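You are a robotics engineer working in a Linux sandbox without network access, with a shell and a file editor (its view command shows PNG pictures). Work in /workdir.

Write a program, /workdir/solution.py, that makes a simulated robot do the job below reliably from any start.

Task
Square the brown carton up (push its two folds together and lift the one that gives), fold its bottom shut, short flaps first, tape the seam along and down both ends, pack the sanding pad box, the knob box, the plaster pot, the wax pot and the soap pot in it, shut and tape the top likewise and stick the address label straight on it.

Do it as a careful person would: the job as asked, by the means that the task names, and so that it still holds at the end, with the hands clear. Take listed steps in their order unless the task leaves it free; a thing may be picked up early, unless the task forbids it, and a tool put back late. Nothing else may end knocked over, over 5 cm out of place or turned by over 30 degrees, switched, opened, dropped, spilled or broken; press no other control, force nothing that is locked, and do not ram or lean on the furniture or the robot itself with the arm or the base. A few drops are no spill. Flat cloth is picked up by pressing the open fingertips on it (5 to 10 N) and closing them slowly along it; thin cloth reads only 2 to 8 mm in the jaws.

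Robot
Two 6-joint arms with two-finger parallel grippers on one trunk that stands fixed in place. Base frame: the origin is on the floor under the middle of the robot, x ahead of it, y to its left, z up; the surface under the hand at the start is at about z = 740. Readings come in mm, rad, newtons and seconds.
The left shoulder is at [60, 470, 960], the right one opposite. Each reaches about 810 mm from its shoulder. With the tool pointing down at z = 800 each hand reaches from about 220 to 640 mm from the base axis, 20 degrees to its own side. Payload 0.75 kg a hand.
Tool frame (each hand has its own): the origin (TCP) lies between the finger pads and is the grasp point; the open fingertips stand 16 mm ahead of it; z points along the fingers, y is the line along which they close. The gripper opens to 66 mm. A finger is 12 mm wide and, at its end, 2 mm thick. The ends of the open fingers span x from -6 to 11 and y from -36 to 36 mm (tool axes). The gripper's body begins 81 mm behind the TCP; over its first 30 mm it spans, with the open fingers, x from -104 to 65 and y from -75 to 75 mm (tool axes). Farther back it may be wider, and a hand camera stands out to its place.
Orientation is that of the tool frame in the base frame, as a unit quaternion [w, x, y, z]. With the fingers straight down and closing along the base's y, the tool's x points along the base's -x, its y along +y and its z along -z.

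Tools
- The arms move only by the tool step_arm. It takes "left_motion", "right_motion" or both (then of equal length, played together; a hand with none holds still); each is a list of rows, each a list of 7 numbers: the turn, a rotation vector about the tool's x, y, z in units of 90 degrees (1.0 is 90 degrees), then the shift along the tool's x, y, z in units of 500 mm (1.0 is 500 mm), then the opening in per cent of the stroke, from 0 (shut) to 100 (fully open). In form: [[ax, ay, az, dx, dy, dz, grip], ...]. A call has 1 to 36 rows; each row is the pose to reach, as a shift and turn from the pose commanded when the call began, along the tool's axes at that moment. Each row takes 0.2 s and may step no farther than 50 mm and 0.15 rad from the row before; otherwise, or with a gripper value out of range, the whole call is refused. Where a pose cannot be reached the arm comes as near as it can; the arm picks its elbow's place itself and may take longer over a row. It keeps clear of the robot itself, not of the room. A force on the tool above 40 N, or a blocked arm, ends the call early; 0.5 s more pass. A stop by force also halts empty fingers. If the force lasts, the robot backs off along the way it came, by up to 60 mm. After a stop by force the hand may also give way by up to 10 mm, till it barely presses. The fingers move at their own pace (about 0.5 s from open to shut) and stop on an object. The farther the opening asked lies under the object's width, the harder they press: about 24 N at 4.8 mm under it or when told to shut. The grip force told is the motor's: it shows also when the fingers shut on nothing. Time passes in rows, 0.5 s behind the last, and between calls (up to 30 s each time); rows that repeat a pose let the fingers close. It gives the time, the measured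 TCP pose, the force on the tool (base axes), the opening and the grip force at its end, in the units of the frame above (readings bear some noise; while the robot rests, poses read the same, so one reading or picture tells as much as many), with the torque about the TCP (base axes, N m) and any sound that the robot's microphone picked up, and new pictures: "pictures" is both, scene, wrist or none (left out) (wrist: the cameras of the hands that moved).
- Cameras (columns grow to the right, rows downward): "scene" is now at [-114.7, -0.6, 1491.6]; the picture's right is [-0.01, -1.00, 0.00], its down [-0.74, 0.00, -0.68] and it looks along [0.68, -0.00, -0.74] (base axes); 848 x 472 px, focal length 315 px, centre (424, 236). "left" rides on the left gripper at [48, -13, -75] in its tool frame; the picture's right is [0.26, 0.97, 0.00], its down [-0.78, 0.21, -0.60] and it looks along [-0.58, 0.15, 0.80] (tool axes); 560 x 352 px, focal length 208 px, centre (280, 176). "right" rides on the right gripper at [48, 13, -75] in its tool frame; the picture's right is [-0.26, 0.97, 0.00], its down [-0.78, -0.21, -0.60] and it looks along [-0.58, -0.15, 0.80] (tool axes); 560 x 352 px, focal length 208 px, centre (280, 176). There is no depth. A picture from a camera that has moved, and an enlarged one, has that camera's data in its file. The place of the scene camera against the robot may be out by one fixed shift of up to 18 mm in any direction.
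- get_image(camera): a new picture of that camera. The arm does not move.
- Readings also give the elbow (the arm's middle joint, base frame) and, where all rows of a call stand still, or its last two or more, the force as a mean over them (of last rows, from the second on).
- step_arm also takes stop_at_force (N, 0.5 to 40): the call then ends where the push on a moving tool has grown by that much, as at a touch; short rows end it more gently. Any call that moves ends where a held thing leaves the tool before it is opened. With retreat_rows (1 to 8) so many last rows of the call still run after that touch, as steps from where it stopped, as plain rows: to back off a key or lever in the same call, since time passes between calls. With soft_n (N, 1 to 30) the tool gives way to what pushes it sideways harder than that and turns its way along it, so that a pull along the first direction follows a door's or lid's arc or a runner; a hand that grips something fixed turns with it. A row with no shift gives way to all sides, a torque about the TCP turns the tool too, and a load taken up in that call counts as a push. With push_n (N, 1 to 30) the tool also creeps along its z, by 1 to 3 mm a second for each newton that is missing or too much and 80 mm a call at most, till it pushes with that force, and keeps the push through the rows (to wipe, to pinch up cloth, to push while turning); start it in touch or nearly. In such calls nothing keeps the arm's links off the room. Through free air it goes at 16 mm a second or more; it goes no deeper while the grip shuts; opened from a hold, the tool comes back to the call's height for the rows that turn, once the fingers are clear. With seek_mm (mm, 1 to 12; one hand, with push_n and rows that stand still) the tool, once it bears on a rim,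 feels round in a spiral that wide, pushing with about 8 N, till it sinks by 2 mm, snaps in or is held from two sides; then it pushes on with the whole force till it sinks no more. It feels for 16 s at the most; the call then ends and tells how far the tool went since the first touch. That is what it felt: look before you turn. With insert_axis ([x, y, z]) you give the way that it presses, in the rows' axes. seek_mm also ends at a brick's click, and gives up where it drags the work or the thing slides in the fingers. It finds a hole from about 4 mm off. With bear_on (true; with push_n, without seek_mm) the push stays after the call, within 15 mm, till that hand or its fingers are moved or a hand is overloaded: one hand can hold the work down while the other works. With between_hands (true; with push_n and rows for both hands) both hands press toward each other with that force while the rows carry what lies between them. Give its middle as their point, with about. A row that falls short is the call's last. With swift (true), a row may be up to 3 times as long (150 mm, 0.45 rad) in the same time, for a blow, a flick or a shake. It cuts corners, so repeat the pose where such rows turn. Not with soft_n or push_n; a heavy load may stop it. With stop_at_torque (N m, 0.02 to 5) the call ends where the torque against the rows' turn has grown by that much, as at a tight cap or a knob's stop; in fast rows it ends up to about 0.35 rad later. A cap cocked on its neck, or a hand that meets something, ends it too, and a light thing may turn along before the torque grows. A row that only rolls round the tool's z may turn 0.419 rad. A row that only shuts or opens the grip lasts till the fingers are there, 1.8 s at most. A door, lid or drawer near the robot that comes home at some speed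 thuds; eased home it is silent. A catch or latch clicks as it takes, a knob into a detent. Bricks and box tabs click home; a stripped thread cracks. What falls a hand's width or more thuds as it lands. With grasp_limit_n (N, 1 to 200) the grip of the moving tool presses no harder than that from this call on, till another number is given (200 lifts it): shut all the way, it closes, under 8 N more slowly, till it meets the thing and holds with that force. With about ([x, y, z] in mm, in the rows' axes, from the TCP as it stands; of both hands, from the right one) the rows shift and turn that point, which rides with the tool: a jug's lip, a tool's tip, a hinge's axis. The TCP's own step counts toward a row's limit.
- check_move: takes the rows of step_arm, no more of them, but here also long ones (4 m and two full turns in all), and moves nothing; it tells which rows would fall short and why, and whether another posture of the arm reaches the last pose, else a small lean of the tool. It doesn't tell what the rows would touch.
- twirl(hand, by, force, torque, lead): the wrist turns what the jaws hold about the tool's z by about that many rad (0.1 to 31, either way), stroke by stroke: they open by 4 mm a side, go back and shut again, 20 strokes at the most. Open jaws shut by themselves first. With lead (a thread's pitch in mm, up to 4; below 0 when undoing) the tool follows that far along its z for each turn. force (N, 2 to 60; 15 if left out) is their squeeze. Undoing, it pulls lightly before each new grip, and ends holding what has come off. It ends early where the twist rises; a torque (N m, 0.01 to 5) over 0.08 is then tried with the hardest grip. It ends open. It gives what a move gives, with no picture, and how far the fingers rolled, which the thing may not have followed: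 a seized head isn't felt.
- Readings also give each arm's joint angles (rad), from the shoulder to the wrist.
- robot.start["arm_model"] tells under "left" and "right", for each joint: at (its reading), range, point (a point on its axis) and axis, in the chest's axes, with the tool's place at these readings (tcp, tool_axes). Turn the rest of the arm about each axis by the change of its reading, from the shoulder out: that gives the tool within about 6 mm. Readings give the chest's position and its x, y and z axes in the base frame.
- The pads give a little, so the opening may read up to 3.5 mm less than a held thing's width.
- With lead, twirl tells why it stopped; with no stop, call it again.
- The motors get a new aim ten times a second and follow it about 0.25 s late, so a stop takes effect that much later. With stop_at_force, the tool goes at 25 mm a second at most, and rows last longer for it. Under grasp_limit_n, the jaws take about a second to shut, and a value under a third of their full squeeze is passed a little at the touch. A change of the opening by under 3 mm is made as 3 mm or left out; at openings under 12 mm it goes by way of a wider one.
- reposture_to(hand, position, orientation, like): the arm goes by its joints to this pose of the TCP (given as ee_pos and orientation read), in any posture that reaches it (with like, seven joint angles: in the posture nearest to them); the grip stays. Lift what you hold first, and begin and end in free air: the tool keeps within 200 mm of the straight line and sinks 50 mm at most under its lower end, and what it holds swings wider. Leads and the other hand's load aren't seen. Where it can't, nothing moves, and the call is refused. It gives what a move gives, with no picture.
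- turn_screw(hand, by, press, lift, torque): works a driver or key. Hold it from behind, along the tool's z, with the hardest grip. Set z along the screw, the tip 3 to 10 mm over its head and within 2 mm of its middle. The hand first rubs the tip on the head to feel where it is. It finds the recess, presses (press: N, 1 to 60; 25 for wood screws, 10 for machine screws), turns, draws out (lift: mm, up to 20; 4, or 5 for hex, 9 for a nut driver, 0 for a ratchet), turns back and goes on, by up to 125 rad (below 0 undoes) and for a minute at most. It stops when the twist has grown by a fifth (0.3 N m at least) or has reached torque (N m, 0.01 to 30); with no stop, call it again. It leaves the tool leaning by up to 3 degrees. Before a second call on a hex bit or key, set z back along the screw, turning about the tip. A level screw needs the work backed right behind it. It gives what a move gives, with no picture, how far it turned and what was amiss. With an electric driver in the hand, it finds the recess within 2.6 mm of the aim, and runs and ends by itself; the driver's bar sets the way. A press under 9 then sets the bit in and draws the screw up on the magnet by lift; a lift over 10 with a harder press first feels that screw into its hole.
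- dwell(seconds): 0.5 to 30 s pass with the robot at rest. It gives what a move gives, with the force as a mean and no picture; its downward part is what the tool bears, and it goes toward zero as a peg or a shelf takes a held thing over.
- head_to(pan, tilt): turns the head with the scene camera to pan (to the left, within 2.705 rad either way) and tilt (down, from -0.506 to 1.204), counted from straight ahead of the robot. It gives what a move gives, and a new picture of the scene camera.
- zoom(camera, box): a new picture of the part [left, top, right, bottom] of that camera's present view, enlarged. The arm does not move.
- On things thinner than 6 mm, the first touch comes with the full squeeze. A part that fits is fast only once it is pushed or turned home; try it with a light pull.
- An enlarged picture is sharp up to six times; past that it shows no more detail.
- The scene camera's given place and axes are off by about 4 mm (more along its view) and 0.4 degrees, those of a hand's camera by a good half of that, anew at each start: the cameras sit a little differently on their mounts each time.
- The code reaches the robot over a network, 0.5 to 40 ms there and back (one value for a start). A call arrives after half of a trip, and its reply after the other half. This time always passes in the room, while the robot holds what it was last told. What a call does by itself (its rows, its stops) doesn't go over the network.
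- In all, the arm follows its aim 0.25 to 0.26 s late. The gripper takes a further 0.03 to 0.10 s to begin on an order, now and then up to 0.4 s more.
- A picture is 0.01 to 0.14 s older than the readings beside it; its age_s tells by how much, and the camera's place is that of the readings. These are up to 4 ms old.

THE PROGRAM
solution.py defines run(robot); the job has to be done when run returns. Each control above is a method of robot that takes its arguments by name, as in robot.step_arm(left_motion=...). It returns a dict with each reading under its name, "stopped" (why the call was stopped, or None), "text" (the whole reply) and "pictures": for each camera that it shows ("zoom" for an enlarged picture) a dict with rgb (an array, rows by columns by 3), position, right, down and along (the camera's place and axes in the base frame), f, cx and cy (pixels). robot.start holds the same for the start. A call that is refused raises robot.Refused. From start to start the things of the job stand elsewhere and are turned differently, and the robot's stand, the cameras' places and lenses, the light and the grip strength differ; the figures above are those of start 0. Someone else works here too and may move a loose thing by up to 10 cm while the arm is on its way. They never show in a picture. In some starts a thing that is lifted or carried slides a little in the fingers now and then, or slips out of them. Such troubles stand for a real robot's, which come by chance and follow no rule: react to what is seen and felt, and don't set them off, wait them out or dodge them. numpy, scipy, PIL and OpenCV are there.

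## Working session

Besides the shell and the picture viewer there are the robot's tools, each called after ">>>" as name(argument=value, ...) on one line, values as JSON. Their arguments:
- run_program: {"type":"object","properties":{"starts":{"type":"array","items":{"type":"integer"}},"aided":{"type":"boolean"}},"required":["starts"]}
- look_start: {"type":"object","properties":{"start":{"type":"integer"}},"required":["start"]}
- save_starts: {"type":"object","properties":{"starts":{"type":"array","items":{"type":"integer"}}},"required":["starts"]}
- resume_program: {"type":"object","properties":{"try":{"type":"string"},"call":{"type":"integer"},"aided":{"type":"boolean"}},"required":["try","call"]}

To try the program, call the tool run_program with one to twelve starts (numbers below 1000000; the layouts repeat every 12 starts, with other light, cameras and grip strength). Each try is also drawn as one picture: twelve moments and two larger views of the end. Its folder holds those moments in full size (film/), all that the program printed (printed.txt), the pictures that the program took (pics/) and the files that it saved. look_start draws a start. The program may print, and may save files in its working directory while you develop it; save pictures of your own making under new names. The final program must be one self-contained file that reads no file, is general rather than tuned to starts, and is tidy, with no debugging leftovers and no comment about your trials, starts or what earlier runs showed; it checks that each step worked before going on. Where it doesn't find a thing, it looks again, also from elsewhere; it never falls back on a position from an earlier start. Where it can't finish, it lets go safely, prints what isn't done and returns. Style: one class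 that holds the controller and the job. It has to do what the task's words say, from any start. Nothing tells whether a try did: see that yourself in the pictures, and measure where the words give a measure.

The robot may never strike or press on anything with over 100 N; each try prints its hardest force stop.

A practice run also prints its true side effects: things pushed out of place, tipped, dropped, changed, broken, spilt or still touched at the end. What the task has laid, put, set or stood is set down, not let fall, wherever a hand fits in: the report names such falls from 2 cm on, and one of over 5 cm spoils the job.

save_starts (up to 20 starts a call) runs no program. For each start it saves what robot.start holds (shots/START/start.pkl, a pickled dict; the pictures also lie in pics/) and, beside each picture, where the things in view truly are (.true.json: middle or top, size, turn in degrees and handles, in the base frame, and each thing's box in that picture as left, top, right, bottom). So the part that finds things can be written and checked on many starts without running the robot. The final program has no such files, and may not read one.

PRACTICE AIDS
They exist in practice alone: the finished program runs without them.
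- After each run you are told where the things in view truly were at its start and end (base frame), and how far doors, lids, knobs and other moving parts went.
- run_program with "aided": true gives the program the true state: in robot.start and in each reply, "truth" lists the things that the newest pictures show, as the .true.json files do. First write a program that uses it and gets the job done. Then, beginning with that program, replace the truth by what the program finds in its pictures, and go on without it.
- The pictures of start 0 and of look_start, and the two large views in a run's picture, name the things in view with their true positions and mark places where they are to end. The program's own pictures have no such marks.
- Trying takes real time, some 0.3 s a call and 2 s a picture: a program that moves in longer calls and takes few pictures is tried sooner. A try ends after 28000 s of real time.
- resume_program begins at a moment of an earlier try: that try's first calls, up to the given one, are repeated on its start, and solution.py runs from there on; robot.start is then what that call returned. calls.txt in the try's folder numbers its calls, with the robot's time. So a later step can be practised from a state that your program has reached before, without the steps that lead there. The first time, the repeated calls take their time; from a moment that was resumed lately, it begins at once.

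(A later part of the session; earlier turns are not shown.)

>>> run_program(starts=[112,113,114,115,116,117,118,119,120,121,122,123])

```text
start 112: the program ran to its end; ended at 342 s after 169 calls; force stops 0; side effects: none; picture: runs/079_start112/film.png
truly, at the start (base frame, mm): brown carton middle [428.0, 63.0, 742.0], turned -96.0 degrees; sanding pad box middle [488.0, 376.0, 766.0], turned -14.0 degrees; brown carton inside top [384.0, 68.0, 828.0], turned -96.0 degrees; knob box middle [425.0, 301.0, 769.0], turned -14.0 degrees; plaster pot middle [469.0, 473.0, 780.0], turned -14.0 degrees; wax pot middle [508.0, 280.0, 769.0], turned -14.0 degrees; soap pot middle [554.0, 452.0, 783.0], turned -14.0 degrees; address label middle [494.0, -502.0, 815.0], turned -94.0 degrees; brown carton back bottom flap middle [316.0, -95.0, 752.0], turned to 0.0 degrees (shut 90.0, open 0.0); brown carton back wall middle [410.0, -105.0, 752.0], turned to 178.0 degrees (shut 90.0, open 0.0); brown carton front bottom flap middle [335.0, 74.0, 742.0], turned to 0.0 degrees (shut 90.0, open 0.0); brown carton left bottom flap middle [343.0, 108.0, 749.0], turned to 0.0 degrees (shut 90.0, open 0.0); goods board middle [488.0, 376.0, 744.0], turned -14.0 degrees; brown carton left wall middle [432.0, 98.0, 749.0], turned to 2.0 degrees (shut 90.0, open 0.0); brown carton back top flap middle [503.0, -116.0, 752.0], turned to 0.0 degrees (shut 90.0, open 0.0); brown carton front top flap middle [522.0, 53.0, 742.0], turned to 0.0 degrees (shut 90.0, open 0.0)
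truly, at the end (base frame, mm): brown carton middle [298.0, -448.0, 862.0], turned -115.0 degrees; sanding pad box middle [488.0, 376.0, 766.0], turned -14.0 degrees; knob box middle [425.0, 301.0, 769.0], turned -14.0 degrees; plaster pot middle [469.0, 473.0, 780.0], turned -14.0 degrees; wax pot middle [508.0, 280.0, 769.0], turned -14.0 degrees; soap pot middle [554.0, 452.0, 783.0], turned -14.0 degrees; brown carton right bottom flap middle [317.0, -539.0, 942.0], turned to 88.6 degrees (shut 90.0, open 0.0); brown carton front bottom flap middle [288.0, -443.0, 948.0], turned to 42.2 degrees (shut 90.0, open 0.0); brown carton right wall middle [319.0, -588.0, 900.0], turned to 92.0 degrees (shut 90.0, open 0.0); brown carton back bottom flap middle [403.0, -489.0, 1023.0], turned to 1.0 degrees (shut 90.0, open 0.0); brown carton left bottom flap middle [383.0, -397.0, 947.0], turned to 84.4 degrees (shut 90.0, open 0.0); brown carton back wall middle [442.0, -507.0, 939.0], turned to 88.0 degrees (shut 90.0, open 0.0); brown carton front top flap middle [337.0, -466.0, 778.0], turned to 2.0 degrees (shut 90.0, open 0.0); brown carton left wall middle [421.0, -366.0, 900.0], turned to 92.0 degrees (shut 90.0, open 0.0); brown carton back top flap middle [480.0, -524.0, 855.0], turned to 0.7 degrees (shut 90.0, open 0.0); brown carton left top flap middle [457.0, -384.0, 820.0], turned to 1.4 degrees (shut 90.0, open 0.0)
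truly, parts that move: brown carton back bottom flap turns from 90 (shut) to 0 (open) degrees: 0 at the start, -6.1 to 1 on the way, 1 at the end; brown carton back wall turns from 90 (shut) to 0 (open) degrees: 178 at the start, 45 to 178 on the way, 88 at the end; brown carton front bottom flap turns from 90 (shut) to 0 (open) degrees: 0 at the start, -7.2 to 78 on the way, 42.2 at the end; brown carton left bottom flap turns from 90 (shut) to 0 (open) degrees: 0 at the start, -0.2 to 107.1 on the way, 84.4 at the end; brown carton left wall turns from 90 (shut) to 0 (open) degrees: 2 at the start, 2 to 135 on the way, 92 at the end; brown carton back top flap turns from 90 (shut) to 0 (open) degrees: 0 at the start, 0 to 1.2 on the way, 0.7 at the end; brown carton front top flap turns from 90 (shut) to 0 (open) degrees: 0 at the start, 0 to 2.1 on the way, 2 at the end; brown carton left top flap turns from 90 (shut) to 0 (open) degrees: 0 at the start, -0.1 to 1.4 on the way, 1.4 at the end
Trying to fold the short bottom flaps: the carton is not seen.
Trying to fold the short bottom flaps: the carton is not seen.
Trying to fold the short bottom flaps: the carton is not seen.
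Trying to fold the short bottom flaps: the carton is not seen.
Trying to fold the short bottom flaps: the carton is not seen.
Not done: fold the short bottom flaps, shut and tape the bottom, turn the carton over, pack the sanding pad box, pack the knob box, pack the plaster pot, pack the wax pot, pack the soap pot, fold the short top flaps, shut and tape the top, lay the label on the carton, press the label on

start 113: the program ran to its end; ended at 1178 s after 599 calls; force stops 0; side effects: none; picture: runs/079_start113/film.png
truly, at the start (base frame, mm): brown carton middle [469.0, 129.0, 742.0], turned -104.0 degrees; sanding pad box middle [463.0, 427.0, 766.0], turned 1.0 degrees; brown carton inside top [426.0, 140.0, 828.0], turned -104.0 degrees; knob box middle [420.0, 338.0, 769.0], turned 1.0 degrees; plaster pot middle [419.0, 516.0, 780.0], turned 1.0 degrees; wax pot middle [506.0, 340.0, 769.0], turned 1.0 degrees; soap pot middle [506.0, 518.0, 783.0], turned 1.0 degrees; address label middle [358.0, -443.0, 815.0], turned -93.0 degrees; brown carton back bottom flap middle [337.0, -13.0, 752.0], turned to 0.0 degrees (shut 90.0, open 0.0); brown carton back wall middle [429.0, -36.0, 752.0], turned to 178.0 degrees (shut 90.0, open 0.0); brown carton back top flap middle [520.0, -58.0, 752.0], turned to 0.0 degrees (shut 90.0, open 0.0); brown carton front bottom flap middle [378.0, 152.0, 742.0], turned to 0.0 degrees (shut 90.0, open 0.0); brown carton left bottom flap middle [391.0, 185.0, 749.0], turned to 0.0 degrees (shut 90.0, open 0.0); brown carton left wall middle [478.0, 163.0, 749.0], turned to 2.0 degrees (shut 90.0, open 0.0); goods board middle [463.0, 427.0, 744.0], turned 1.0 degrees; brown carton front top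 flap middle [561.0, 107.0, 742.0], turned to 0.0 degrees (shut 90.0, open 0.0)
truly, at the end (base frame, mm): brown carton middle [446.0, 30.0, 792.0], turned -29.0 degrees; soap pot middle [377.0, -77.0, 777.0], turned -140.0 degrees; address label middle [389.0, -89.0, 845.0], turned -119.0 degrees; label feeder middle [384.0, -445.0, 777.0], turned -93.0 degrees; goods board middle [463.0, 427.0, 744.0], turned 1.0 degrees
truly, parts that move: brown carton back bottom flap turns from 90 (shut) to 0 (open) degrees: 0 at the start, -7.9 to 90.3 on the way, 90 at the end; brown carton back wall turns from 90 (shut) to 0 (open) degrees: 178 at the start, 45 to 178 on the way, 90.7 at the end; brown carton back top flap turns from 90 (shut) to 0 (open) degrees: 0 at the start, -11.8 to 90.3 on the way, 89.9 at the end; brown carton front bottom flap turns from 90 (shut) to 0 (open) degrees: 0 at the start, -9.3 to 90.3 on the way, 90 at the end; brown carton left bottom flap turns from 90 (shut) to 0 (open) degrees: 0 at the start, -0.3 to 107 on the way, 89.7 at the end; brown carton left wall turns from 90 (shut) to 0 (open) degrees: 2 at the start, 2 to 135 on the way, 89.3 at the end; brown carton front top flap turns from 90 (shut) to 0 (open) degrees: 0 at the start, -7.3 to 90.3 on the way, 90 at the end; brown carton left top flap turns from 90 (shut) to 0 (open) degrees: 0 at the start, -1.5 to 106.9 on the way, 89.7 at the end

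start 114: the program ran to its end; ended at 753 s after 396 calls; force stops 5, the hardest at 50 N; side effects: parcel goods was pushed out of place; parcel plaster is still touched; parcel left top is still touched; picture: runs/079_start114/film.png
truly, at the start (base frame, mm): brown carton middle [435.0, 80.0, 742.0], turned -90.0 degrees; sanding pad box middle [567.0, 392.0, 766.0], turned 114.0 degrees; brown carton inside top [390.0, 80.0, 828.0], turned -90.0 degrees; knob box middle [665.0, 388.0, 769.0], turned 114.0 degrees; plaster pot middle [502.0, 317.0, 780.0], turned 114.0 degrees; wax pot middle [630.0, 466.0, 769.0], turned 114.0 degrees; soap pot middle [467.0, 396.0, 783.0], turned 114.0 degrees; address label middle [439.0, -445.0, 815.0], turned -90.0 degrees; brown carton back bottom flap middle [341.0, -90.0, 752.0], turned to 0.0 degrees (shut 90.0, open 0.0); brown carton front bottom flap middle [341.0, 80.0, 742.0], turned to 0.0 degrees (shut 90.0, open 0.0); brown carton back wall middle [435.0, -90.0, 752.0], turned to 178.0 degrees (shut 90.0, open 0.0); brown carton left bottom flap middle [345.0, 115.0, 749.0], turned to 0.0 degrees (shut 90.0, open 0.0); brown carton left wall middle [435.0, 115.0, 749.0], turned to 2.0 degrees (shut 90.0, open 0.0); brown carton back top flap middle [529.0, -90.0, 752.0], turned to 0.0 degrees (shut 90.0, open 0.0); brown carton front top flap middle [529.0, 80.0, 742.0], turned to 0.0 degrees (shut 90.0, open 0.0); brown carton left top flap middle [525.0, 115.0, 749.0], turned to 0.0 degrees (shut 90.0, open 0.0)
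truly, at the end (base frame, mm): brown carton middle [555.0, 240.0, 792.0], turned -77.0 degrees; knob box middle [489.0, 152.0, 801.0], turned 104.0 degrees; plaster pot middle [506.0, 313.0, 839.0], turned 121.0 degrees; wax pot middle [633.0, 509.0, 769.0], turned 101.0 degrees; soap pot middle [458.0, 476.0, 783.0], turned 102.0 degrees; address label middle [439.0, -445.0, 815.0], turned -90.0 degrees; brown carton left top flap middle [443.0, 338.0, 882.0], turned to -1.7 degrees (shut 90.0, open 0.0); brown carton front top flap middle [556.0, 240.0, 886.0], turned to -0.7 degrees (shut 90.0, open 0.0); brown carton left wall middle [443.0, 336.0, 792.0], turned to 88.6 degrees (shut 90.0, open 0.0); brown carton back top flap middle [388.0, 196.0, 886.0], turned to 0.6 degrees (shut 90.0, open 0.0); brown carton back bottom flap middle [429.0, 206.0, 742.0], turned to 90.0 degrees (shut 90.0, open 0.0); brown carton back wall middle [387.0, 196.0, 792.0], turned to 91.4 degrees (shut 90.0, open 0.0); goods board middle [555.0, 452.0, 744.0], turned 101.0 degrees; brown carton right top flap middle [499.0, 100.0, 882.0], turned to 0.4 degrees (shut 90.0, open 0.0); brown carton right wall middle [499.0, 99.0, 792.0], turned to 88.6 degrees (shut 90.0, open 0.0); label feeder middle [465.0, -445.0, 777.0], turned -90.0 degrees
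truly, parts that move: brown carton back bottom flap turns from 90 (shut) to 0 (open) degrees: 0 at the start, -7.7 to 90.3 on the way, 90 at the end; brown carton front bottom flap turns from 90 (shut) to 0 (open) degrees: 0 at the start, -7.3 to 90.3 on the way, 90 at the end; brown carton back wall turns from 90 (shut) to 0 (open) degrees: 178 at the start, 45 to 178 on the way, 91.4 at the end; brown carton left bottom flap turns from 90 (shut) to 0 (open) degrees: 0 at the start, -0.6 to 106.8 on the way, 89.7 at the end; brown carton left wall turns from 90 (shut) to 0 (open) degrees: 2 at the start, 2 to 135 on the way, 88.6 at the end; brown carton back top flap turns from 90 (shut) to 0 (open) degrees: 0 at the start, -3.3 to 1.6 on the way, 0.6 at the end; brown carton front top flap turns from 90 (shut) to 0 (open) degrees: 0 at the start, -4.8 to 0.8 on the way, -0.7 at the end; brown carton left top flap turns from 90 (shut) to 0 (open) degrees: 0 at the start, -9.3 to 0.6 on the way, -1.7 at the end
Trying to pack the knob box: stopped in row 5 (left hand): the held thing left the tool; the commanded pose is now the measured one.
Trying to pack the plaster pot: something is in the way of the left hand.
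Trying to pack the plaster pot: the carton is not seen.
Trying to pack the plaster pot: the carton is not seen.
Trying to pack the plaster pot: the carton is not seen.
Trying to pack the plaster pot: the carton is not seen.
Not done: pack the plaster pot, pack the wax pot, pack the soap pot, fold the short top flaps, shut and tape the top, lay the label on the carton, press the label on

start 115: the program ran to its end; ended at 1151 s after 587 calls; force stops 0; side effects: none; picture: runs/079_start115/film.png
truly, at the start (base frame, mm): sanding pad box middle [400.0, 382.0, 766.0], turned -179.0 degrees; brown carton inside top [429.0, 80.0, 828.0], turned -107.0 degrees; knob box middle [442.0, 471.0, 769.0], turned -179.0 degrees; plaster pot middle [443.0, 293.0, 780.0], turned -179.0 degrees; wax pot middle [356.0, 470.0, 769.0], turned -179.0 degrees; soap pot middle [356.0, 292.0, 783.0], turned -179.0 degrees; address label middle [448.0, -448.0, 815.0], turned -84.0 degrees; brown carton back bottom flap middle [332.0, -68.0, 752.0], turned to 0.0 degrees (shut 90.0, open 0.0); brown carton back wall middle [421.0, -96.0, 752.0], turned to 178.0 degrees (shut 90.0, open 0.0); brown carton front bottom flap middle [381.0, 94.0, 742.0], turned to 0.0 degrees (shut 90.0, open 0.0); brown carton left bottom flap middle [395.0, 127.0, 749.0], turned to 0.0 degrees (shut 90.0, open 0.0); brown carton back top flap middle [511.0, -123.0, 752.0], turned to 0.0 degrees (shut 90.0, open 0.0); brown carton left wall middle [481.0, 100.0, 749.0], turned to 2.0 degrees (shut 90.0, open 0.0); brown carton front top flap middle [561.0, 39.0, 742.0], turned to 0.0 degrees (shut 90.0, open 0.0); brown carton left top flap middle [567.0, 74.0, 749.0],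 turned to 0.0 degrees (shut 90.0, open 0.0); red tape gun middle [422.0, -298.0, 769.0], turned 0.0 degrees
truly, at the end (base frame, mm): brown carton middle [446.0, 33.0, 792.0], turned -30.0 degrees; soap pot middle [378.0, -74.0, 777.0], turned 68.0 degrees; address label middle [388.0, -83.0, 845.0], turned -120.0 degrees; label feeder middle [473.0, -445.0, 777.0], turned -84.0 degrees; goods board middle [400.0, 382.0, 744.0], turned -179.0 degrees; red tape gun middle [416.0, -299.0, 769.0], turned -1.0 degrees
truly, parts that move: brown carton back bottom flap turns from 90 (shut) to 0 (open) degrees: 0 at the start, -8.5 to 90.3 on the way, 90 at the end; brown carton back wall turns from 90 (shut) to 0 (open) degrees: 178 at the start, 45 to 178 on the way, 90.3 at the end; brown carton front bottom flap turns from 90 (shut) to 0 (open) degrees: 0 at the start, -8.7 to 90.3 on the way, 90 at the end; brown carton left bottom flap turns from 90 (shut) to 0 (open) degrees: 0 at the start, -0.3 to 107.1 on the way, 89.7 at the end; brown carton back top flap turns from 90 (shut) to 0 (open) degrees: 0 at the start, -10.3 to 90.3 on the way, 89.8 at the end; brown carton left wall turns from 90 (shut) to 0 (open) degrees: 2 at the start, 2 to 135 on the way, 89.7 at the end; brown carton front top flap turns from 90 (shut) to 0 (open) degrees: 0 at the start, -7.7 to 90.3 on the way, 90 at the end; brown carton left top flap turns from 90 (shut) to 0 (open) degrees: 0 at the start, -1.2 to 107.1 on the way, 89.7 at the end

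start 116: the program ran to its end; ended at 1169 s after 597 calls; force stops 0; side effects: none; picture: runs/079_start116/film.png
truly, at the start (base frame, mm): brown carton middle [464.0, 107.0, 742.0], turned -82.0 degrees; sanding pad box middle [569.0, 364.0, 766.0], turned 84.0 degrees; brown carton inside top [420.0, 101.0, 828.0], turned -82.0 degrees; knob box middle [652.0, 312.0, 769.0], turned 84.0 degrees; plaster pot middle [475.0, 332.0, 780.0], turned 84.0 degrees; wax pot middle [661.0, 397.0, 769.0], turned 84.0 degrees; soap pot middle [484.0, 418.0, 783.0], turned 84.0 degrees; address label middle [406.0, -450.0, 815.0], turned -83.0 degrees; brown carton back bottom flap middle [396.0, -75.0, 752.0], turned to 0.0 degrees (shut 90.0, open 0.0); brown carton front bottom flap middle [371.0, 94.0, 742.0], turned to 0.0 degrees (shut 90.0, open 0.0); brown carton left bottom flap middle [370.0, 129.0, 749.0], turned to 0.0 degrees (shut 90.0, open 0.0); brown carton back wall middle [488.0, -61.0, 752.0], turned to 178.0 degrees (shut 90.0, open 0.0); brown carton left wall middle [459.0, 142.0, 749.0], turned to 2.0 degrees (shut 90.0, open 0.0); goods board middle [569.0, 364.0, 744.0], turned 84.0 degrees; brown carton back top flap middle [581.0, -48.0, 752.0], turned to 0.0 degrees (shut 90.0, open 0.0); red tape gun middle [433.0, -289.0, 769.0], turned 5.0 degrees
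truly, at the end (base frame, mm): brown carton middle [444.0, 32.0, 792.0], turned -29.0 degrees; soap pot middle [372.0, -73.0, 777.0], turned -41.0 degrees; address label middle [390.0, -79.0, 845.0], turned -118.0 degrees; label feeder middle [432.0, -447.0, 777.0], turned -83.0 degrees; red tape gun middle [428.0, -288.0, 769.0], turned 3.0 degrees
truly, parts that move: brown carton back bottom flap turns from 90 (shut) to 0 (open) degrees: 0 at the start, -8.2 to 90.3 on the way, 90 at the end; brown carton front bottom flap turns from 90 (shut) to 0 (open) degrees: 0 at the start, -8.6 to 90.3 on the way, 90 at the end; brown carton left bottom flap turns from 90 (shut) to 0 (open) degrees: 0 at the start, -1.5 to 107.3 on the way, 89.7 at the end; brown carton back wall turns from 90 (shut) to 0 (open) degrees: 178 at the start, 45 to 178 on the way, 90.5 at the end; brown carton left wall turns from 90 (shut) to 0 (open) degrees: 2 at the start, 2 to 135 on the way, 89.5 at the end; brown carton back top flap turns from 90 (shut) to 0 (open) degrees: 0 at the start, -10.4 to 90.3 on the way, 89.9 at the end; brown carton left top flap turns from 90 (shut) to 0 (open) degrees: 0 at the start, -1.1 to 107.4 on the way, 89.7 at the end; brown carton front top flap turns from 90 (shut) to 0 (open) degrees: 0 at the start, -4.6 to 90.3 on the way, 90 at the end

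start 117: the program ran to its end; ended at 1150 s after 570 calls; force stops 0; side effects: none; picture: runs/079_start117/film.png
truly, at the start (base frame, mm): brown carton middle [398.0, 42.0, 742.0], turned -83.0 degrees; sanding pad box middle [431.0, 379.0, 766.0], turned -166.0 degrees; brown carton inside top [354.0, 37.0, 828.0], turned -83.0 degrees; knob box middle [453.0, 474.0, 769.0], turned -166.0 degrees; plaster pot middle [493.0, 301.0, 780.0], turned -166.0 degrees; wax pot middle [370.0, 454.0, 769.0], turned -166.0 degrees; soap pot middle [409.0, 281.0, 783.0], turned -166.0 degrees; address label middle [330.0, -505.0, 815.0], turned -90.0 degrees; brown carton left bottom flap middle [305.0, 67.0, 749.0], turned to 0.0 degrees (shut 90.0, open 0.0); brown carton front bottom flap middle [305.0, 31.0, 742.0], turned to 0.0 degrees (shut 90.0, open 0.0); brown carton left wall middle [394.0, 77.0, 749.0], turned to 2.0 degrees (shut 90.0, open 0.0); brown carton back bottom flap middle [325.0, -137.0, 752.0], turned to 0.0 degrees (shut 90.0, open 0.0); brown carton back wall middle [418.0, -126.0, 752.0], turned to 178.0 degrees (shut 90.0, open 0.0); brown carton left top flap middle [483.0, 88.0, 749.0], turned to 0.0 degrees (shut 90.0, open 0.0); brown carton front top flap middle [491.0, 53.0, 742.0], turned to 0.0 degrees (shut 90.0, open 0.0); brown carton back top flap middle [511.0, -116.0, 752.0], turned to 0.0 degrees (shut 90.0, open 0.0)
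truly, at the end (base frame, mm): brown carton middle [448.0, 24.0, 792.0], turned -30.0 degrees; soap pot middle [377.0, -81.0, 777.0], turned -99.0 degrees; address label middle [394.0, -88.0, 845.0], turned -120.0 degrees; label feeder middle [356.0, -505.0, 777.0], turned -90.0 degrees; goods board middle [431.0, 379.0, 744.0], turned -166.0 degrees; red tape gun middle [399.0, -332.0, 769.0], turned 5.0 degrees
truly, parts that move: brown carton left bottom flap turns from 90 (shut) to 0 (open) degrees: 0 at the start, -1.8 to 107.2 on the way, 89.7 at the end; brown carton front bottom flap turns from 90 (shut) to 0 (open) degrees: 0 at the start, -7.8 to 90.3 on the way, 90 at the end; brown carton left wall turns from 90 (shut) to 0 (open) degrees: 2 at the start, 2 to 135 on the way, 88.8 at the end; brown carton back bottom flap turns from 90 (shut) to 0 (open) degrees: 0 at the start, -6.6 to 90.3 on the way, 90 at the end; brown carton back wall turns from 90 (shut) to 0 (open) degrees: 178 at the start, 45 to 178 on the way, 91.2 at the end; brown carton left top flap turns from 90 (shut) to 0 (open) degrees: 0 at the start, -0.7 to 107 on the way, 89.7 at the end; brown carton front top flap turns from 90 (shut) to 0 (open) degrees: 0 at the start, -5.4 to 90.3 on the way, 90 at the end; brown carton back top flap turns from 90 (shut) to 0 (open) degrees: 0 at the start, -10.6 to 90.3 on the way, 89.9 at the end

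start 118: the program ran to its end; ended at 1186 s after 607 calls; force stops 0; side effects: none; picture: runs/079_start118/film.png
truly, at the start (base frame, mm): sanding pad box middle [390.0, 419.0, 766.0], turned -172.0 degrees; brown carton inside top [391.0, 120.0, 828.0], turned -97.0 degrees; knob box middle [422.0, 512.0, 769.0], turned -172.0 degrees; plaster pot middle [444.0, 335.0, 780.0], turned -172.0 degrees; wax pot middle [337.0, 500.0, 769.0], turned -172.0 degrees; soap pot middle [358.0, 323.0, 783.0], turned -172.0 degrees; address label middle [370.0, -449.0, 815.0], turned -99.0 degrees; brown carton back bottom flap middle [320.0, -42.0, 752.0], turned to 0.0 degrees (shut 90.0, open 0.0); brown carton back wall middle [413.0, -54.0, 752.0], turned to 178.0 degrees (shut 90.0, open 0.0); brown carton back top flap middle [506.0, -66.0, 752.0], turned to 0.0 degrees (shut 90.0, open 0.0); brown carton front bottom flap middle [342.0, 127.0, 742.0], turned to 0.0 degrees (shut 90.0, open 0.0); brown carton left bottom flap middle [350.0, 161.0, 749.0], turned to 0.0 degrees (shut 90.0, open 0.0); goods board middle [390.0, 419.0, 744.0], turned -172.0 degrees; brown carton left wall middle [440.0, 149.0, 749.0], turned to 2.0 degrees (shut 90.0, open 0.0); brown carton front top flap middle [528.0, 102.0, 742.0], turned to 0.0 degrees (shut 90.0, open 0.0); brown carton left top flap middle [529.0, 138.0, 749.0], turned to 0.0 degrees (shut 90.0, open 0.0)
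truly, at the end (base frame, mm): brown carton middle [450.0, 36.0, 792.0], turned -29.0 degrees; soap pot middle [382.0, -71.0, 777.0], turned -105.0 degrees; address label middle [396.0, -76.0, 845.0], turned -118.0 degrees; label feeder middle [395.0, -453.0, 777.0], turned -99.0 degrees; goods board middle [390.0, 418.0, 744.0], turned -172.0 degrees; red tape gun middle [418.0, -277.0, 769.0], turned -4.0 degrees
truly, parts that move: brown carton back bottom flap turns from 90 (shut) to 0 (open) degrees: 0 at the start, -8.2 to 90.3 on the way, 90 at the end; brown carton back wall turns from 90 (shut) to 0 (open) degrees: 178 at the start, 45 to 178 on the way, 90.9 at the end; brown carton back top flap turns from 90 (shut) to 0 (open) degrees: 0 at the start, -10.4 to 90.3 on the way, 89.9 at the end; brown carton front bottom flap turns from 90 (shut) to 0 (open) degrees: 0 at the start, -7.6 to 90.3 on the way, 90 at the end; brown carton left bottom flap turns from 90 (shut) to 0 (open) degrees: 0 at the start, -1 to 107 on the way, 89.7 at the end; brown carton left wall turns from 90 (shut) to 0 (open) degrees: 2 at the start, 2 to 135 on the way, 89.1 at the end; brown carton front top flap turns from 90 (shut) to 0 (open) degrees: 0 at the start, -5.9 to 90.3 on the way, 90 at the end; brown carton left top flap turns from 90 (shut) to 0 (open) degrees: 0 at the start, -1.2 to 107.5 on the way, 89.7 at the end
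Trying to pack the knob box: the knob box is no longer where it was seen.

start 119: the program ran to its end; ended at 1214 s after 622 calls; force stops 0; side effects: none; picture: runs/079_start119/film.png
truly, at the start (base frame, mm): brown carton middle [453.0, 77.0, 742.0], turned -96.0 degrees; sanding pad box middle [461.0, 391.0, 766.0], turned 32.0 degrees; brown carton inside top [409.0, 82.0, 828.0], turned -96.0 degrees; knob box middle [470.0, 293.0, 769.0], turned 32.0 degrees; plaster pot middle [378.0, 446.0, 780.0], turned 32.0 degrees; wax pot middle [543.0, 338.0, 769.0], turned 32.0 degrees; soap pot middle [452.0, 491.0, 783.0], turned 32.0 degrees; address label middle [414.0, -448.0, 815.0], turned -93.0 degrees; brown carton back bottom flap middle [341.0, -82.0, 752.0], turned to 0.0 degrees (shut 90.0, open 0.0); brown carton front bottom flap middle [360.0, 87.0, 742.0], turned to 0.0 degrees (shut 90.0, open 0.0); brown carton left bottom flap middle [368.0, 122.0, 749.0], turned to 0.0 degrees (shut 90.0, open 0.0); brown carton back wall middle [435.0, -92.0, 752.0], turned to 178.0 degrees (shut 90.0, open 0.0); brown carton left wall middle [457.0, 112.0, 749.0], turned to 2.0 degrees (shut 90.0, open 0.0); brown carton back top flap middle [528.0, -102.0, 752.0], turned to 0.0 degrees (shut 90.0, open 0.0); brown carton front top flap middle [546.0, 67.0, 742.0], turned to 0.0 degrees (shut 90.0, open 0.0); goods board middle [461.0, 391.0, 744.0], turned 32.0 degrees
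truly, at the end (base frame, mm): brown carton middle [452.0, 32.0, 792.0], turned -29.0 degrees; soap pot middle [385.0, -81.0, 777.0], turned -125.0 degrees; address label middle [399.0, -88.0, 845.0], turned -121.0 degrees; label feeder middle [440.0, -450.0, 777.0], turned -93.0 degrees; goods board middle [461.0, 391.0, 744.0], turned 32.0 degrees; red tape gun middle [413.0, -298.0, 769.0], turned -2.0 degrees
truly, parts that move: brown carton back bottom flap turns from 90 (shut) to 0 (open) degrees: 0 at the start, -6.3 to 90.3 on the way, 90 at the end; brown carton front bottom flap turns from 90 (shut) to 0 (open) degrees: 0 at the start, -8.4 to 90.3 on the way, 90 at the end; brown carton left bottom flap turns from 90 (shut) to 0 (open) degrees: 0 at the start, -0.6 to 106.9 on the way, 89.7 at the end; brown carton back wall turns from 90 (shut) to 0 (open) degrees: 178 at the start, 45 to 178 on the way, 90.7 at the end; brown carton left wall turns from 90 (shut) to 0 (open) degrees: 2 at the start, 2 to 135 on the way, 89.3 at the end; brown carton back top flap turns from 90 (shut) to 0 (open) degrees: 0 at the start, -9.8 to 90.3 on the way, 89.8 at the end; brown carton front top flap turns from 90 (shut) to 0 (open) degrees: 0 at the start, -5.6 to 90.3 on the way, 90 at the end; brown carton left top flap turns from 90 (shut) to 0 (open) degrees: 0 at the start, -1.1 to 107.8 on the way, 89.7 at the end
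Trying to pack the sanding pad box: the sanding pad box is no longer where it was seen.

start 120: the program ran to its end; ended at 1231 s after 625 calls; force stops 0; side effects: none; picture: runs/079_start120/film.png
truly, at the start (base frame, mm): brown carton middle [427.0, 73.0, 742.0], turned -74.0 degrees; sanding pad box middle [494.0, 369.0, 766.0], turned 124.0 degrees; brown carton inside top [384.0, 61.0, 828.0], turned -74.0 degrees; knob box middle [591.0, 381.0, 769.0], turned 124.0 degrees; plaster pot middle [442.0, 284.0, 780.0], turned 124.0 degrees; wax pot middle [543.0, 453.0, 769.0], turned 124.0 degrees; soap pot middle [394.0, 357.0, 783.0], turned 124.0 degrees; address label middle [449.0, -447.0, 815.0], turned -85.0 degrees; brown carton front bottom flap middle [337.0, 47.0, 742.0], turned to 0.0 degrees (shut 90.0, open 0.0); brown carton left bottom flap middle [331.0, 82.0, 749.0], turned to 0.0 degrees (shut 90.0, open 0.0); brown carton back bottom flap middle [383.0, -116.0, 752.0], turned to 0.0 degrees (shut 90.0, open 0.0); brown carton left wall middle [418.0, 106.0, 749.0], turned to 2.0 degrees (shut 90.0, open 0.0); brown carton back wall middle [473.0, -91.0, 752.0], turned to 178.0 degrees (shut 90.0, open 0.0); brown carton left top flap middle [504.0, 131.0, 749.0], turned to 0.0 degrees (shut 90.0, open 0.0); goods board middle [494.0, 369.0, 744.0], turned 124.0 degrees; brown carton front top flap middle [518.0, 98.0, 742.0], turned to 0.0 degrees (shut 90.0, open 0.0)
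truly, at the end (base frame, mm): brown carton middle [455.0, 31.0, 792.0], turned -30.0 degrees; soap pot middle [383.0, -75.0, 777.0], turned -4.0 degrees; address label middle [403.0, -88.0, 845.0], turned -120.0 degrees; label feeder middle [475.0, -445.0, 777.0], turned -85.0 degrees; goods board middle [494.0, 369.0, 744.0], turned 124.0 degrees
truly, parts that move: brown carton front bottom flap turns from 90 (shut) to 0 (open) degrees: 0 at the start, -8.2 to 90.3 on the way, 90 at the end; brown carton left bottom flap turns from 90 (shut) to 0 (open) degrees: 0 at the start, -1.2 to 106.9 on the way, 89.7 at the end; brown carton back bottom flap turns from 90 (shut) to 0 (open) degrees: 0 at the start, -6.8 to 90.3 on the way, 90 at the end; brown carton left wall turns from 90 (shut) to 0 (open) degrees: 2 at the start, 2 to 135 on the way, 89.6 at the end; brown carton back wall turns from 90 (shut) to 0 (open) degrees: 178 at the start, 45 to 178 on the way, 90.4 at the end; brown carton left top flap turns from 90 (shut) to 0 (open) degrees: 0 at the start, -1.8 to 107 on the way, 89.7 at the end; brown carton front top flap turns from 90 (shut) to 0 (open) degrees: 0 at the start, -5.6 to 90.3 on the way, 90 at the end; brown carton back top flap turns from 90 (shut) to 0 (open) degrees: 0 at the start, -10.4 to 90.3 on the way, 89.9 at the end
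Trying to shut and tape the top: the long flaps are not shut.

start 121: the program ran to its end; ended at 1166 s after 581 calls; force stops 0; side effects: none; picture: runs/079_start121/film.png
truly, at the start (base frame, mm): brown carton middle [484.0, 84.0, 742.0], turned -88.0 degrees; sanding pad box middle [564.0, 388.0, 766.0], turned 111.0 degrees; brown carton inside top [440.0, 82.0, 828.0], turned -88.0 degrees; knob box middle [662.0, 378.0, 769.0], turned 111.0 degrees; plaster pot middle [495.0, 316.0, 780.0], turned 111.0 degrees; wax pot middle [632.0, 458.0, 769.0], turned 111.0 degrees; soap pot middle [464.0, 398.0, 783.0], turned 111.0 degrees; address label middle [457.0, -440.0, 815.0], turned -95.0 degrees; brown carton back bottom flap middle [397.0, -89.0, 752.0], turned to 0.0 degrees (shut 90.0, open 0.0); brown carton back wall middle [491.0, -86.0, 752.0], turned to 178.0 degrees (shut 90.0, open 0.0); brown carton front bottom flap middle [391.0, 80.0, 742.0], turned to 0.0 degrees (shut 90.0, open 0.0); brown carton left bottom flap middle [393.0, 116.0, 749.0], turned to 0.0 degrees (shut 90.0, open 0.0); red tape gun middle [436.0, -273.0, 769.0], turned -5.0 degrees; brown carton left wall middle [483.0, 119.0, 749.0], turned to 2.0 degrees (shut 90.0, open 0.0); brown carton back top flap middle [585.0, -82.0, 752.0], turned to 0.0 degrees (shut 90.0, open 0.0); goods board middle [564.0, 388.0, 744.0], turned 111.0 degrees
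truly, at the end (base frame, mm): soap pot middle [382.0, -79.0, 777.0], turned -18.0 degrees; address label middle [398.0, -81.0, 845.0], turned -118.0 degrees; label feeder middle [483.0, -442.0, 777.0], turned -95.0 degrees; red tape gun middle [430.0, -269.0, 769.0], turned -7.0 degrees
truly, parts that move: brown carton back bottom flap turns from 90 (shut) to 0 (open) degrees: 0 at the start, -8 to 90.3 on the way, 90 at the end; brown carton back wall turns from 90 (shut) to 0 (open) degrees: 178 at the start, 45 to 178 on the way, 90.1 at the end; brown carton front bottom flap turns from 90 (shut) to 0 (open) degrees: 0 at the start, -7.9 to 90.3 on the way, 90 at the end; brown carton left bottom flap turns from 90 (shut) to 0 (open) degrees: 0 at the start, -1.6 to 107.1 on the way, 89.7 at the end; brown carton left wall turns from 90 (shut) to 0 (open) degrees: 2 at the start, 2 to 135 on the way, 89.9 at the end; brown carton back top flap turns from 90 (shut) to 0 (open) degrees: 0 at the start, -10.8 to 90.3 on the way, 90 at the end; brown carton left top flap turns from 90 (shut) to 0 (open) degrees: 0 at the start, -0.6 to 107.4 on the way, 89.7 at the end; brown carton front top flap turns from 90 (shut) to 0 (open) degrees: 0 at the start, -6.2 to 90.3 on the way, 90 at the end

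start 122: the program ran to its end; ended at 1949 s after 973 calls; force stops 0; side effects: none; picture: runs/079_start122/film.png
truly, at the start (base frame, mm): sanding pad box middle [608.0, 377.0, 766.0], turned 176.0 degrees; brown carton inside top [374.0, 112.0, 828.0], turned -86.0 degrees; knob box middle [659.0, 462.0, 769.0], turned 176.0 degrees; plaster pot middle [644.0, 285.0, 780.0], turned 176.0 degrees; wax pot middle [573.0, 468.0, 769.0], turned 176.0 degrees; soap pot middle [557.0, 291.0, 783.0], turned 176.0 degrees; address label middle [473.0, -455.0, 815.0], turned -82.0 degrees; brown carton back bottom flap middle [338.0, -61.0, 752.0], turned to 0.0 degrees (shut 90.0, open 0.0); brown carton back wall middle [431.0, -54.0, 752.0], turned to 178.0 degrees (shut 90.0, open 0.0); brown carton back top flap middle [525.0, -47.0, 752.0], turned to 0.0 degrees (shut 90.0, open 0.0); brown carton front bottom flap middle [325.0, 109.0, 742.0], turned to 0.0 degrees (shut 90.0, open 0.0); brown carton left bottom flap middle [327.0, 144.0, 749.0], turned to 0.0 degrees (shut 90.0, open 0.0); brown carton left wall middle [416.0, 151.0, 749.0], turned to 2.0 degrees (shut 90.0, open 0.0); red tape gun middle [421.0, -292.0, 769.0], turned 3.0 degrees; brown carton front top flap middle [512.0, 122.0, 742.0], turned to 0.0 degrees (shut 90.0, open 0.0); brown carton left top flap middle [506.0, 157.0, 749.0], turned to 0.0 degrees (shut 90.0, open 0.0)
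truly, at the end (base frame, mm): brown carton middle [455.0, 36.0, 792.0], turned -30.0 degrees; soap pot middle [389.0, -73.0, 777.0], turned 168.0 degrees; address label middle [400.0, -73.0, 845.0], turned -119.0 degrees; label feeder middle [498.0, -452.0, 777.0], turned -82.0 degrees; red tape gun middle [424.0, -288.0, 769.0], turned -4.0 degrees
truly, parts that move: brown carton back bottom flap turns from 90 (shut) to 0 (open) degrees: 0 at the start, -7.4 to 90.3 on the way, 90 at the end; brown carton back wall turns from 90 (shut) to 0 (open) degrees: 178 at the start, 45 to 178 on the way, 90.7 at the end; brown carton back top flap turns from 90 (shut) to 0 (open) degrees: 0 at the start, -10.1 to 90.3 on the way, 89.9 at the end; brown carton front bottom flap turns from 90 (shut) to 0 (open) degrees: 0 at the start, -7.9 to 90.3 on the way, 90 at the end; brown carton left bottom flap turns from 90 (shut) to 0 (open) degrees: 0 at the start, -0.2 to 107.2 on the way, 89.7 at the end; brown carton left wall turns from 90 (shut) to 0 (open) degrees: 2 at the start, 2 to 135 on the way, 89.3 at the end; brown carton front top flap turns from 90 (shut) to 0 (open) degrees: 0 at the start, -6.7 to 90.3 on the way, 90 at the end; brown carton left top flap turns from 90 (shut) to 0 (open) degrees: 0 at the start, -0.4 to 107.3 on the way, 89.7 at the end
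Trying to shut and tape the bottom: tape is missing on the left end.
Trying to shut and tape the bottom: tape is missing on the left end.
Trying to shut and tape the top: tape is missing on the left end.
Trying to shut and tape the top: tape is missing on the left end.

start 123: the program ran to its end; ended at 1144 s after 587 calls; force stops 0; side effects: none; picture: runs/079_start123/film.png
truly, at the start (base frame, mm): brown carton middle [434.0, 100.0, 742.0], turned -78.0 degrees; sanding pad box middle [501.0, 393.0, 766.0], turned -116.0 degrees; brown carton inside top [390.0, 91.0, 828.0], turned -78.0 degrees; knob box middle [441.0, 471.0, 769.0], turned -116.0 degrees; plaster pot middle [600.0, 391.0, 780.0], turned -116.0 degrees; wax pot middle [403.0, 393.0, 769.0], turned -116.0 degrees; soap pot middle [562.0, 313.0, 783.0], turned -116.0 degrees; address label middle [471.0, -442.0, 815.0], turned -92.0 degrees; brown carton front bottom flap middle [342.0, 80.0, 742.0], turned to 0.0 degrees (shut 90.0, open 0.0); brown carton left bottom flap middle [338.0, 115.0, 749.0], turned to 0.0 degrees (shut 90.0, open 0.0); brown carton back bottom flap middle [378.0, -86.0, 752.0], turned to 0.0 degrees (shut 90.0, open 0.0); brown carton left wall middle [426.0, 134.0, 749.0], turned to 2.0 degrees (shut 90.0, open 0.0); brown carton back wall middle [470.0, -66.0, 752.0], turned to 178.0 degrees (shut 90.0, open 0.0); goods board middle [501.0, 393.0, 744.0], turned -116.0 degrees; brown carton left top flap middle [514.0, 153.0, 749.0], turned to 0.0 degrees (shut 90.0, open 0.0); brown carton front top flap middle [525.0, 120.0, 742.0], turned to 0.0 degrees (shut 90.0, open 0.0)
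truly, at the end (base frame, mm): brown carton middle [453.0, 32.0, 792.0], turned -32.0 degrees; soap pot middle [375.0, -72.0, 777.0], turned 130.0 degrees; address label middle [392.0, -83.0, 845.0], turned -122.0 degrees; label feeder middle [497.0, -443.0, 777.0], turned -92.0 degrees; goods board middle [501.0, 393.0, 744.0], turned -116.0 degrees
truly, parts that move: brown carton front bottom flap turns from 90 (shut) to 0 (open) degrees: 0 at the start, -9.2 to 90.3 on the way, 90 at the end; brown carton left bottom flap turns from 90 (shut) to 0 (open) degrees: 0 at the start, -3.1 to 107 on the way, 89.7 at the end; brown carton back bottom flap turns from 90 (shut) to 0 (open) degrees: 0 at the start, -8.3 to 90.3 on the way, 90 at the end; brown carton left wall turns from 90 (shut) to 0 (open) degrees: 2 at the start, 2 to 135 on the way, 90 at the end; brown carton back wall turns from 90 (shut) to 0 (open) degrees: 178 at the start, 45 to 178 on the way, 90 at the end; brown carton left top flap turns from 90 (shut) to 0 (open) degrees: 0 at the start, -1.2 to 106.9 on the way, 89.7 at the end; brown carton front top flap turns from 90 (shut) to 0 (open) degrees: 0 at the start, -7.6 to 90.3 on the way, 90 at the end; brown carton back top flap turns from 90 (shut) to 0 (open) degrees: 0 at the start, -11 to 90.3 on the way, 89.9 at the end
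```

```bash
cd /workdir
cat runs/079_start112/calls.txt | tail -60 | cut -c1-220; ls runs/079_start112/pics | tail -30
```

```text
110 207.5 s step_arm
111 212.0 s step_arm
112 214.3 s step_arm
113 216.2 s step_arm
114 231.7 s dwell
115 235.6 s step_arm
116 238.2 s step_arm
117 239.7 s step_arm
118 240.8 s step_arm
119 246.5 s step_arm
120 246.6 s zoom
121 254.4 s step_arm
122 255.9 s dwell
123 255.9 s get_image
124 260.6 s step_arm
125 264.5 s step_arm
126 266.2 s step_arm
127 267.9 s step_arm
128 269.1 s step_arm
129 270.2 s step_arm
130 270.2 s zoom
131 275.1 s step_arm
132 276.6 s dwell
133 276.6 s get_image
134 281.2 s step_arm
135 282.2 s step_arm
136 284.2 s step_arm
137 285.9 s step_arm
138 287.2 s step_arm
139 288.3 s step_arm
140 288.3 s zoom
141 293.3 s step_arm
142 294.8 s dwell
143 294.8 s get_image
144 299.3 s step_arm
145 300.4 s step_arm
146 302.1 s step_arm
147 303.9 s step_arm
148 305.0 s step_arm
149 306.1 s step_arm
150 306.1 s zoom
151 311.1 s step_arm
152 312.6 s dwell
153 312.6 s get_image
154 317.1 s step_arm
155 318.3 s step_arm
156 320.2 s step_arm
157 321.9 s step_arm
158 323.0 s step_arm
159 324.1 s step_arm
160 324.2 s zoom
161 329.2 s step_arm
162 330.7 s dwell
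163 330.7 s get_image
164 335.2 s step_arm
165 336.4 s step_arm
166 338.1 s step_arm
167 339.8 s step_arm
168 341.0 s step_arm
169 342.1 s step_arm
092_zoom.json
092_zoom.png
098_zoom.json
098_zoom.png
118_zoom.json
118_zoom.png
119_zoom.json
119_zoom.png
122_zoom.json
122_zoom.png
146_zoom.json
146_zoom.png
149_right.json
149_right.png
157_zoom.json
157_zoom.png
161_right.json
161_right.png
168_zoom.json
168_zoom.png
172_right.json
172_right.png
179_zoom.json
179_zoom.png
183_right.json
183_right.png
190_zoom.json
190_zoom.png
194_right.json
194_right.png
```

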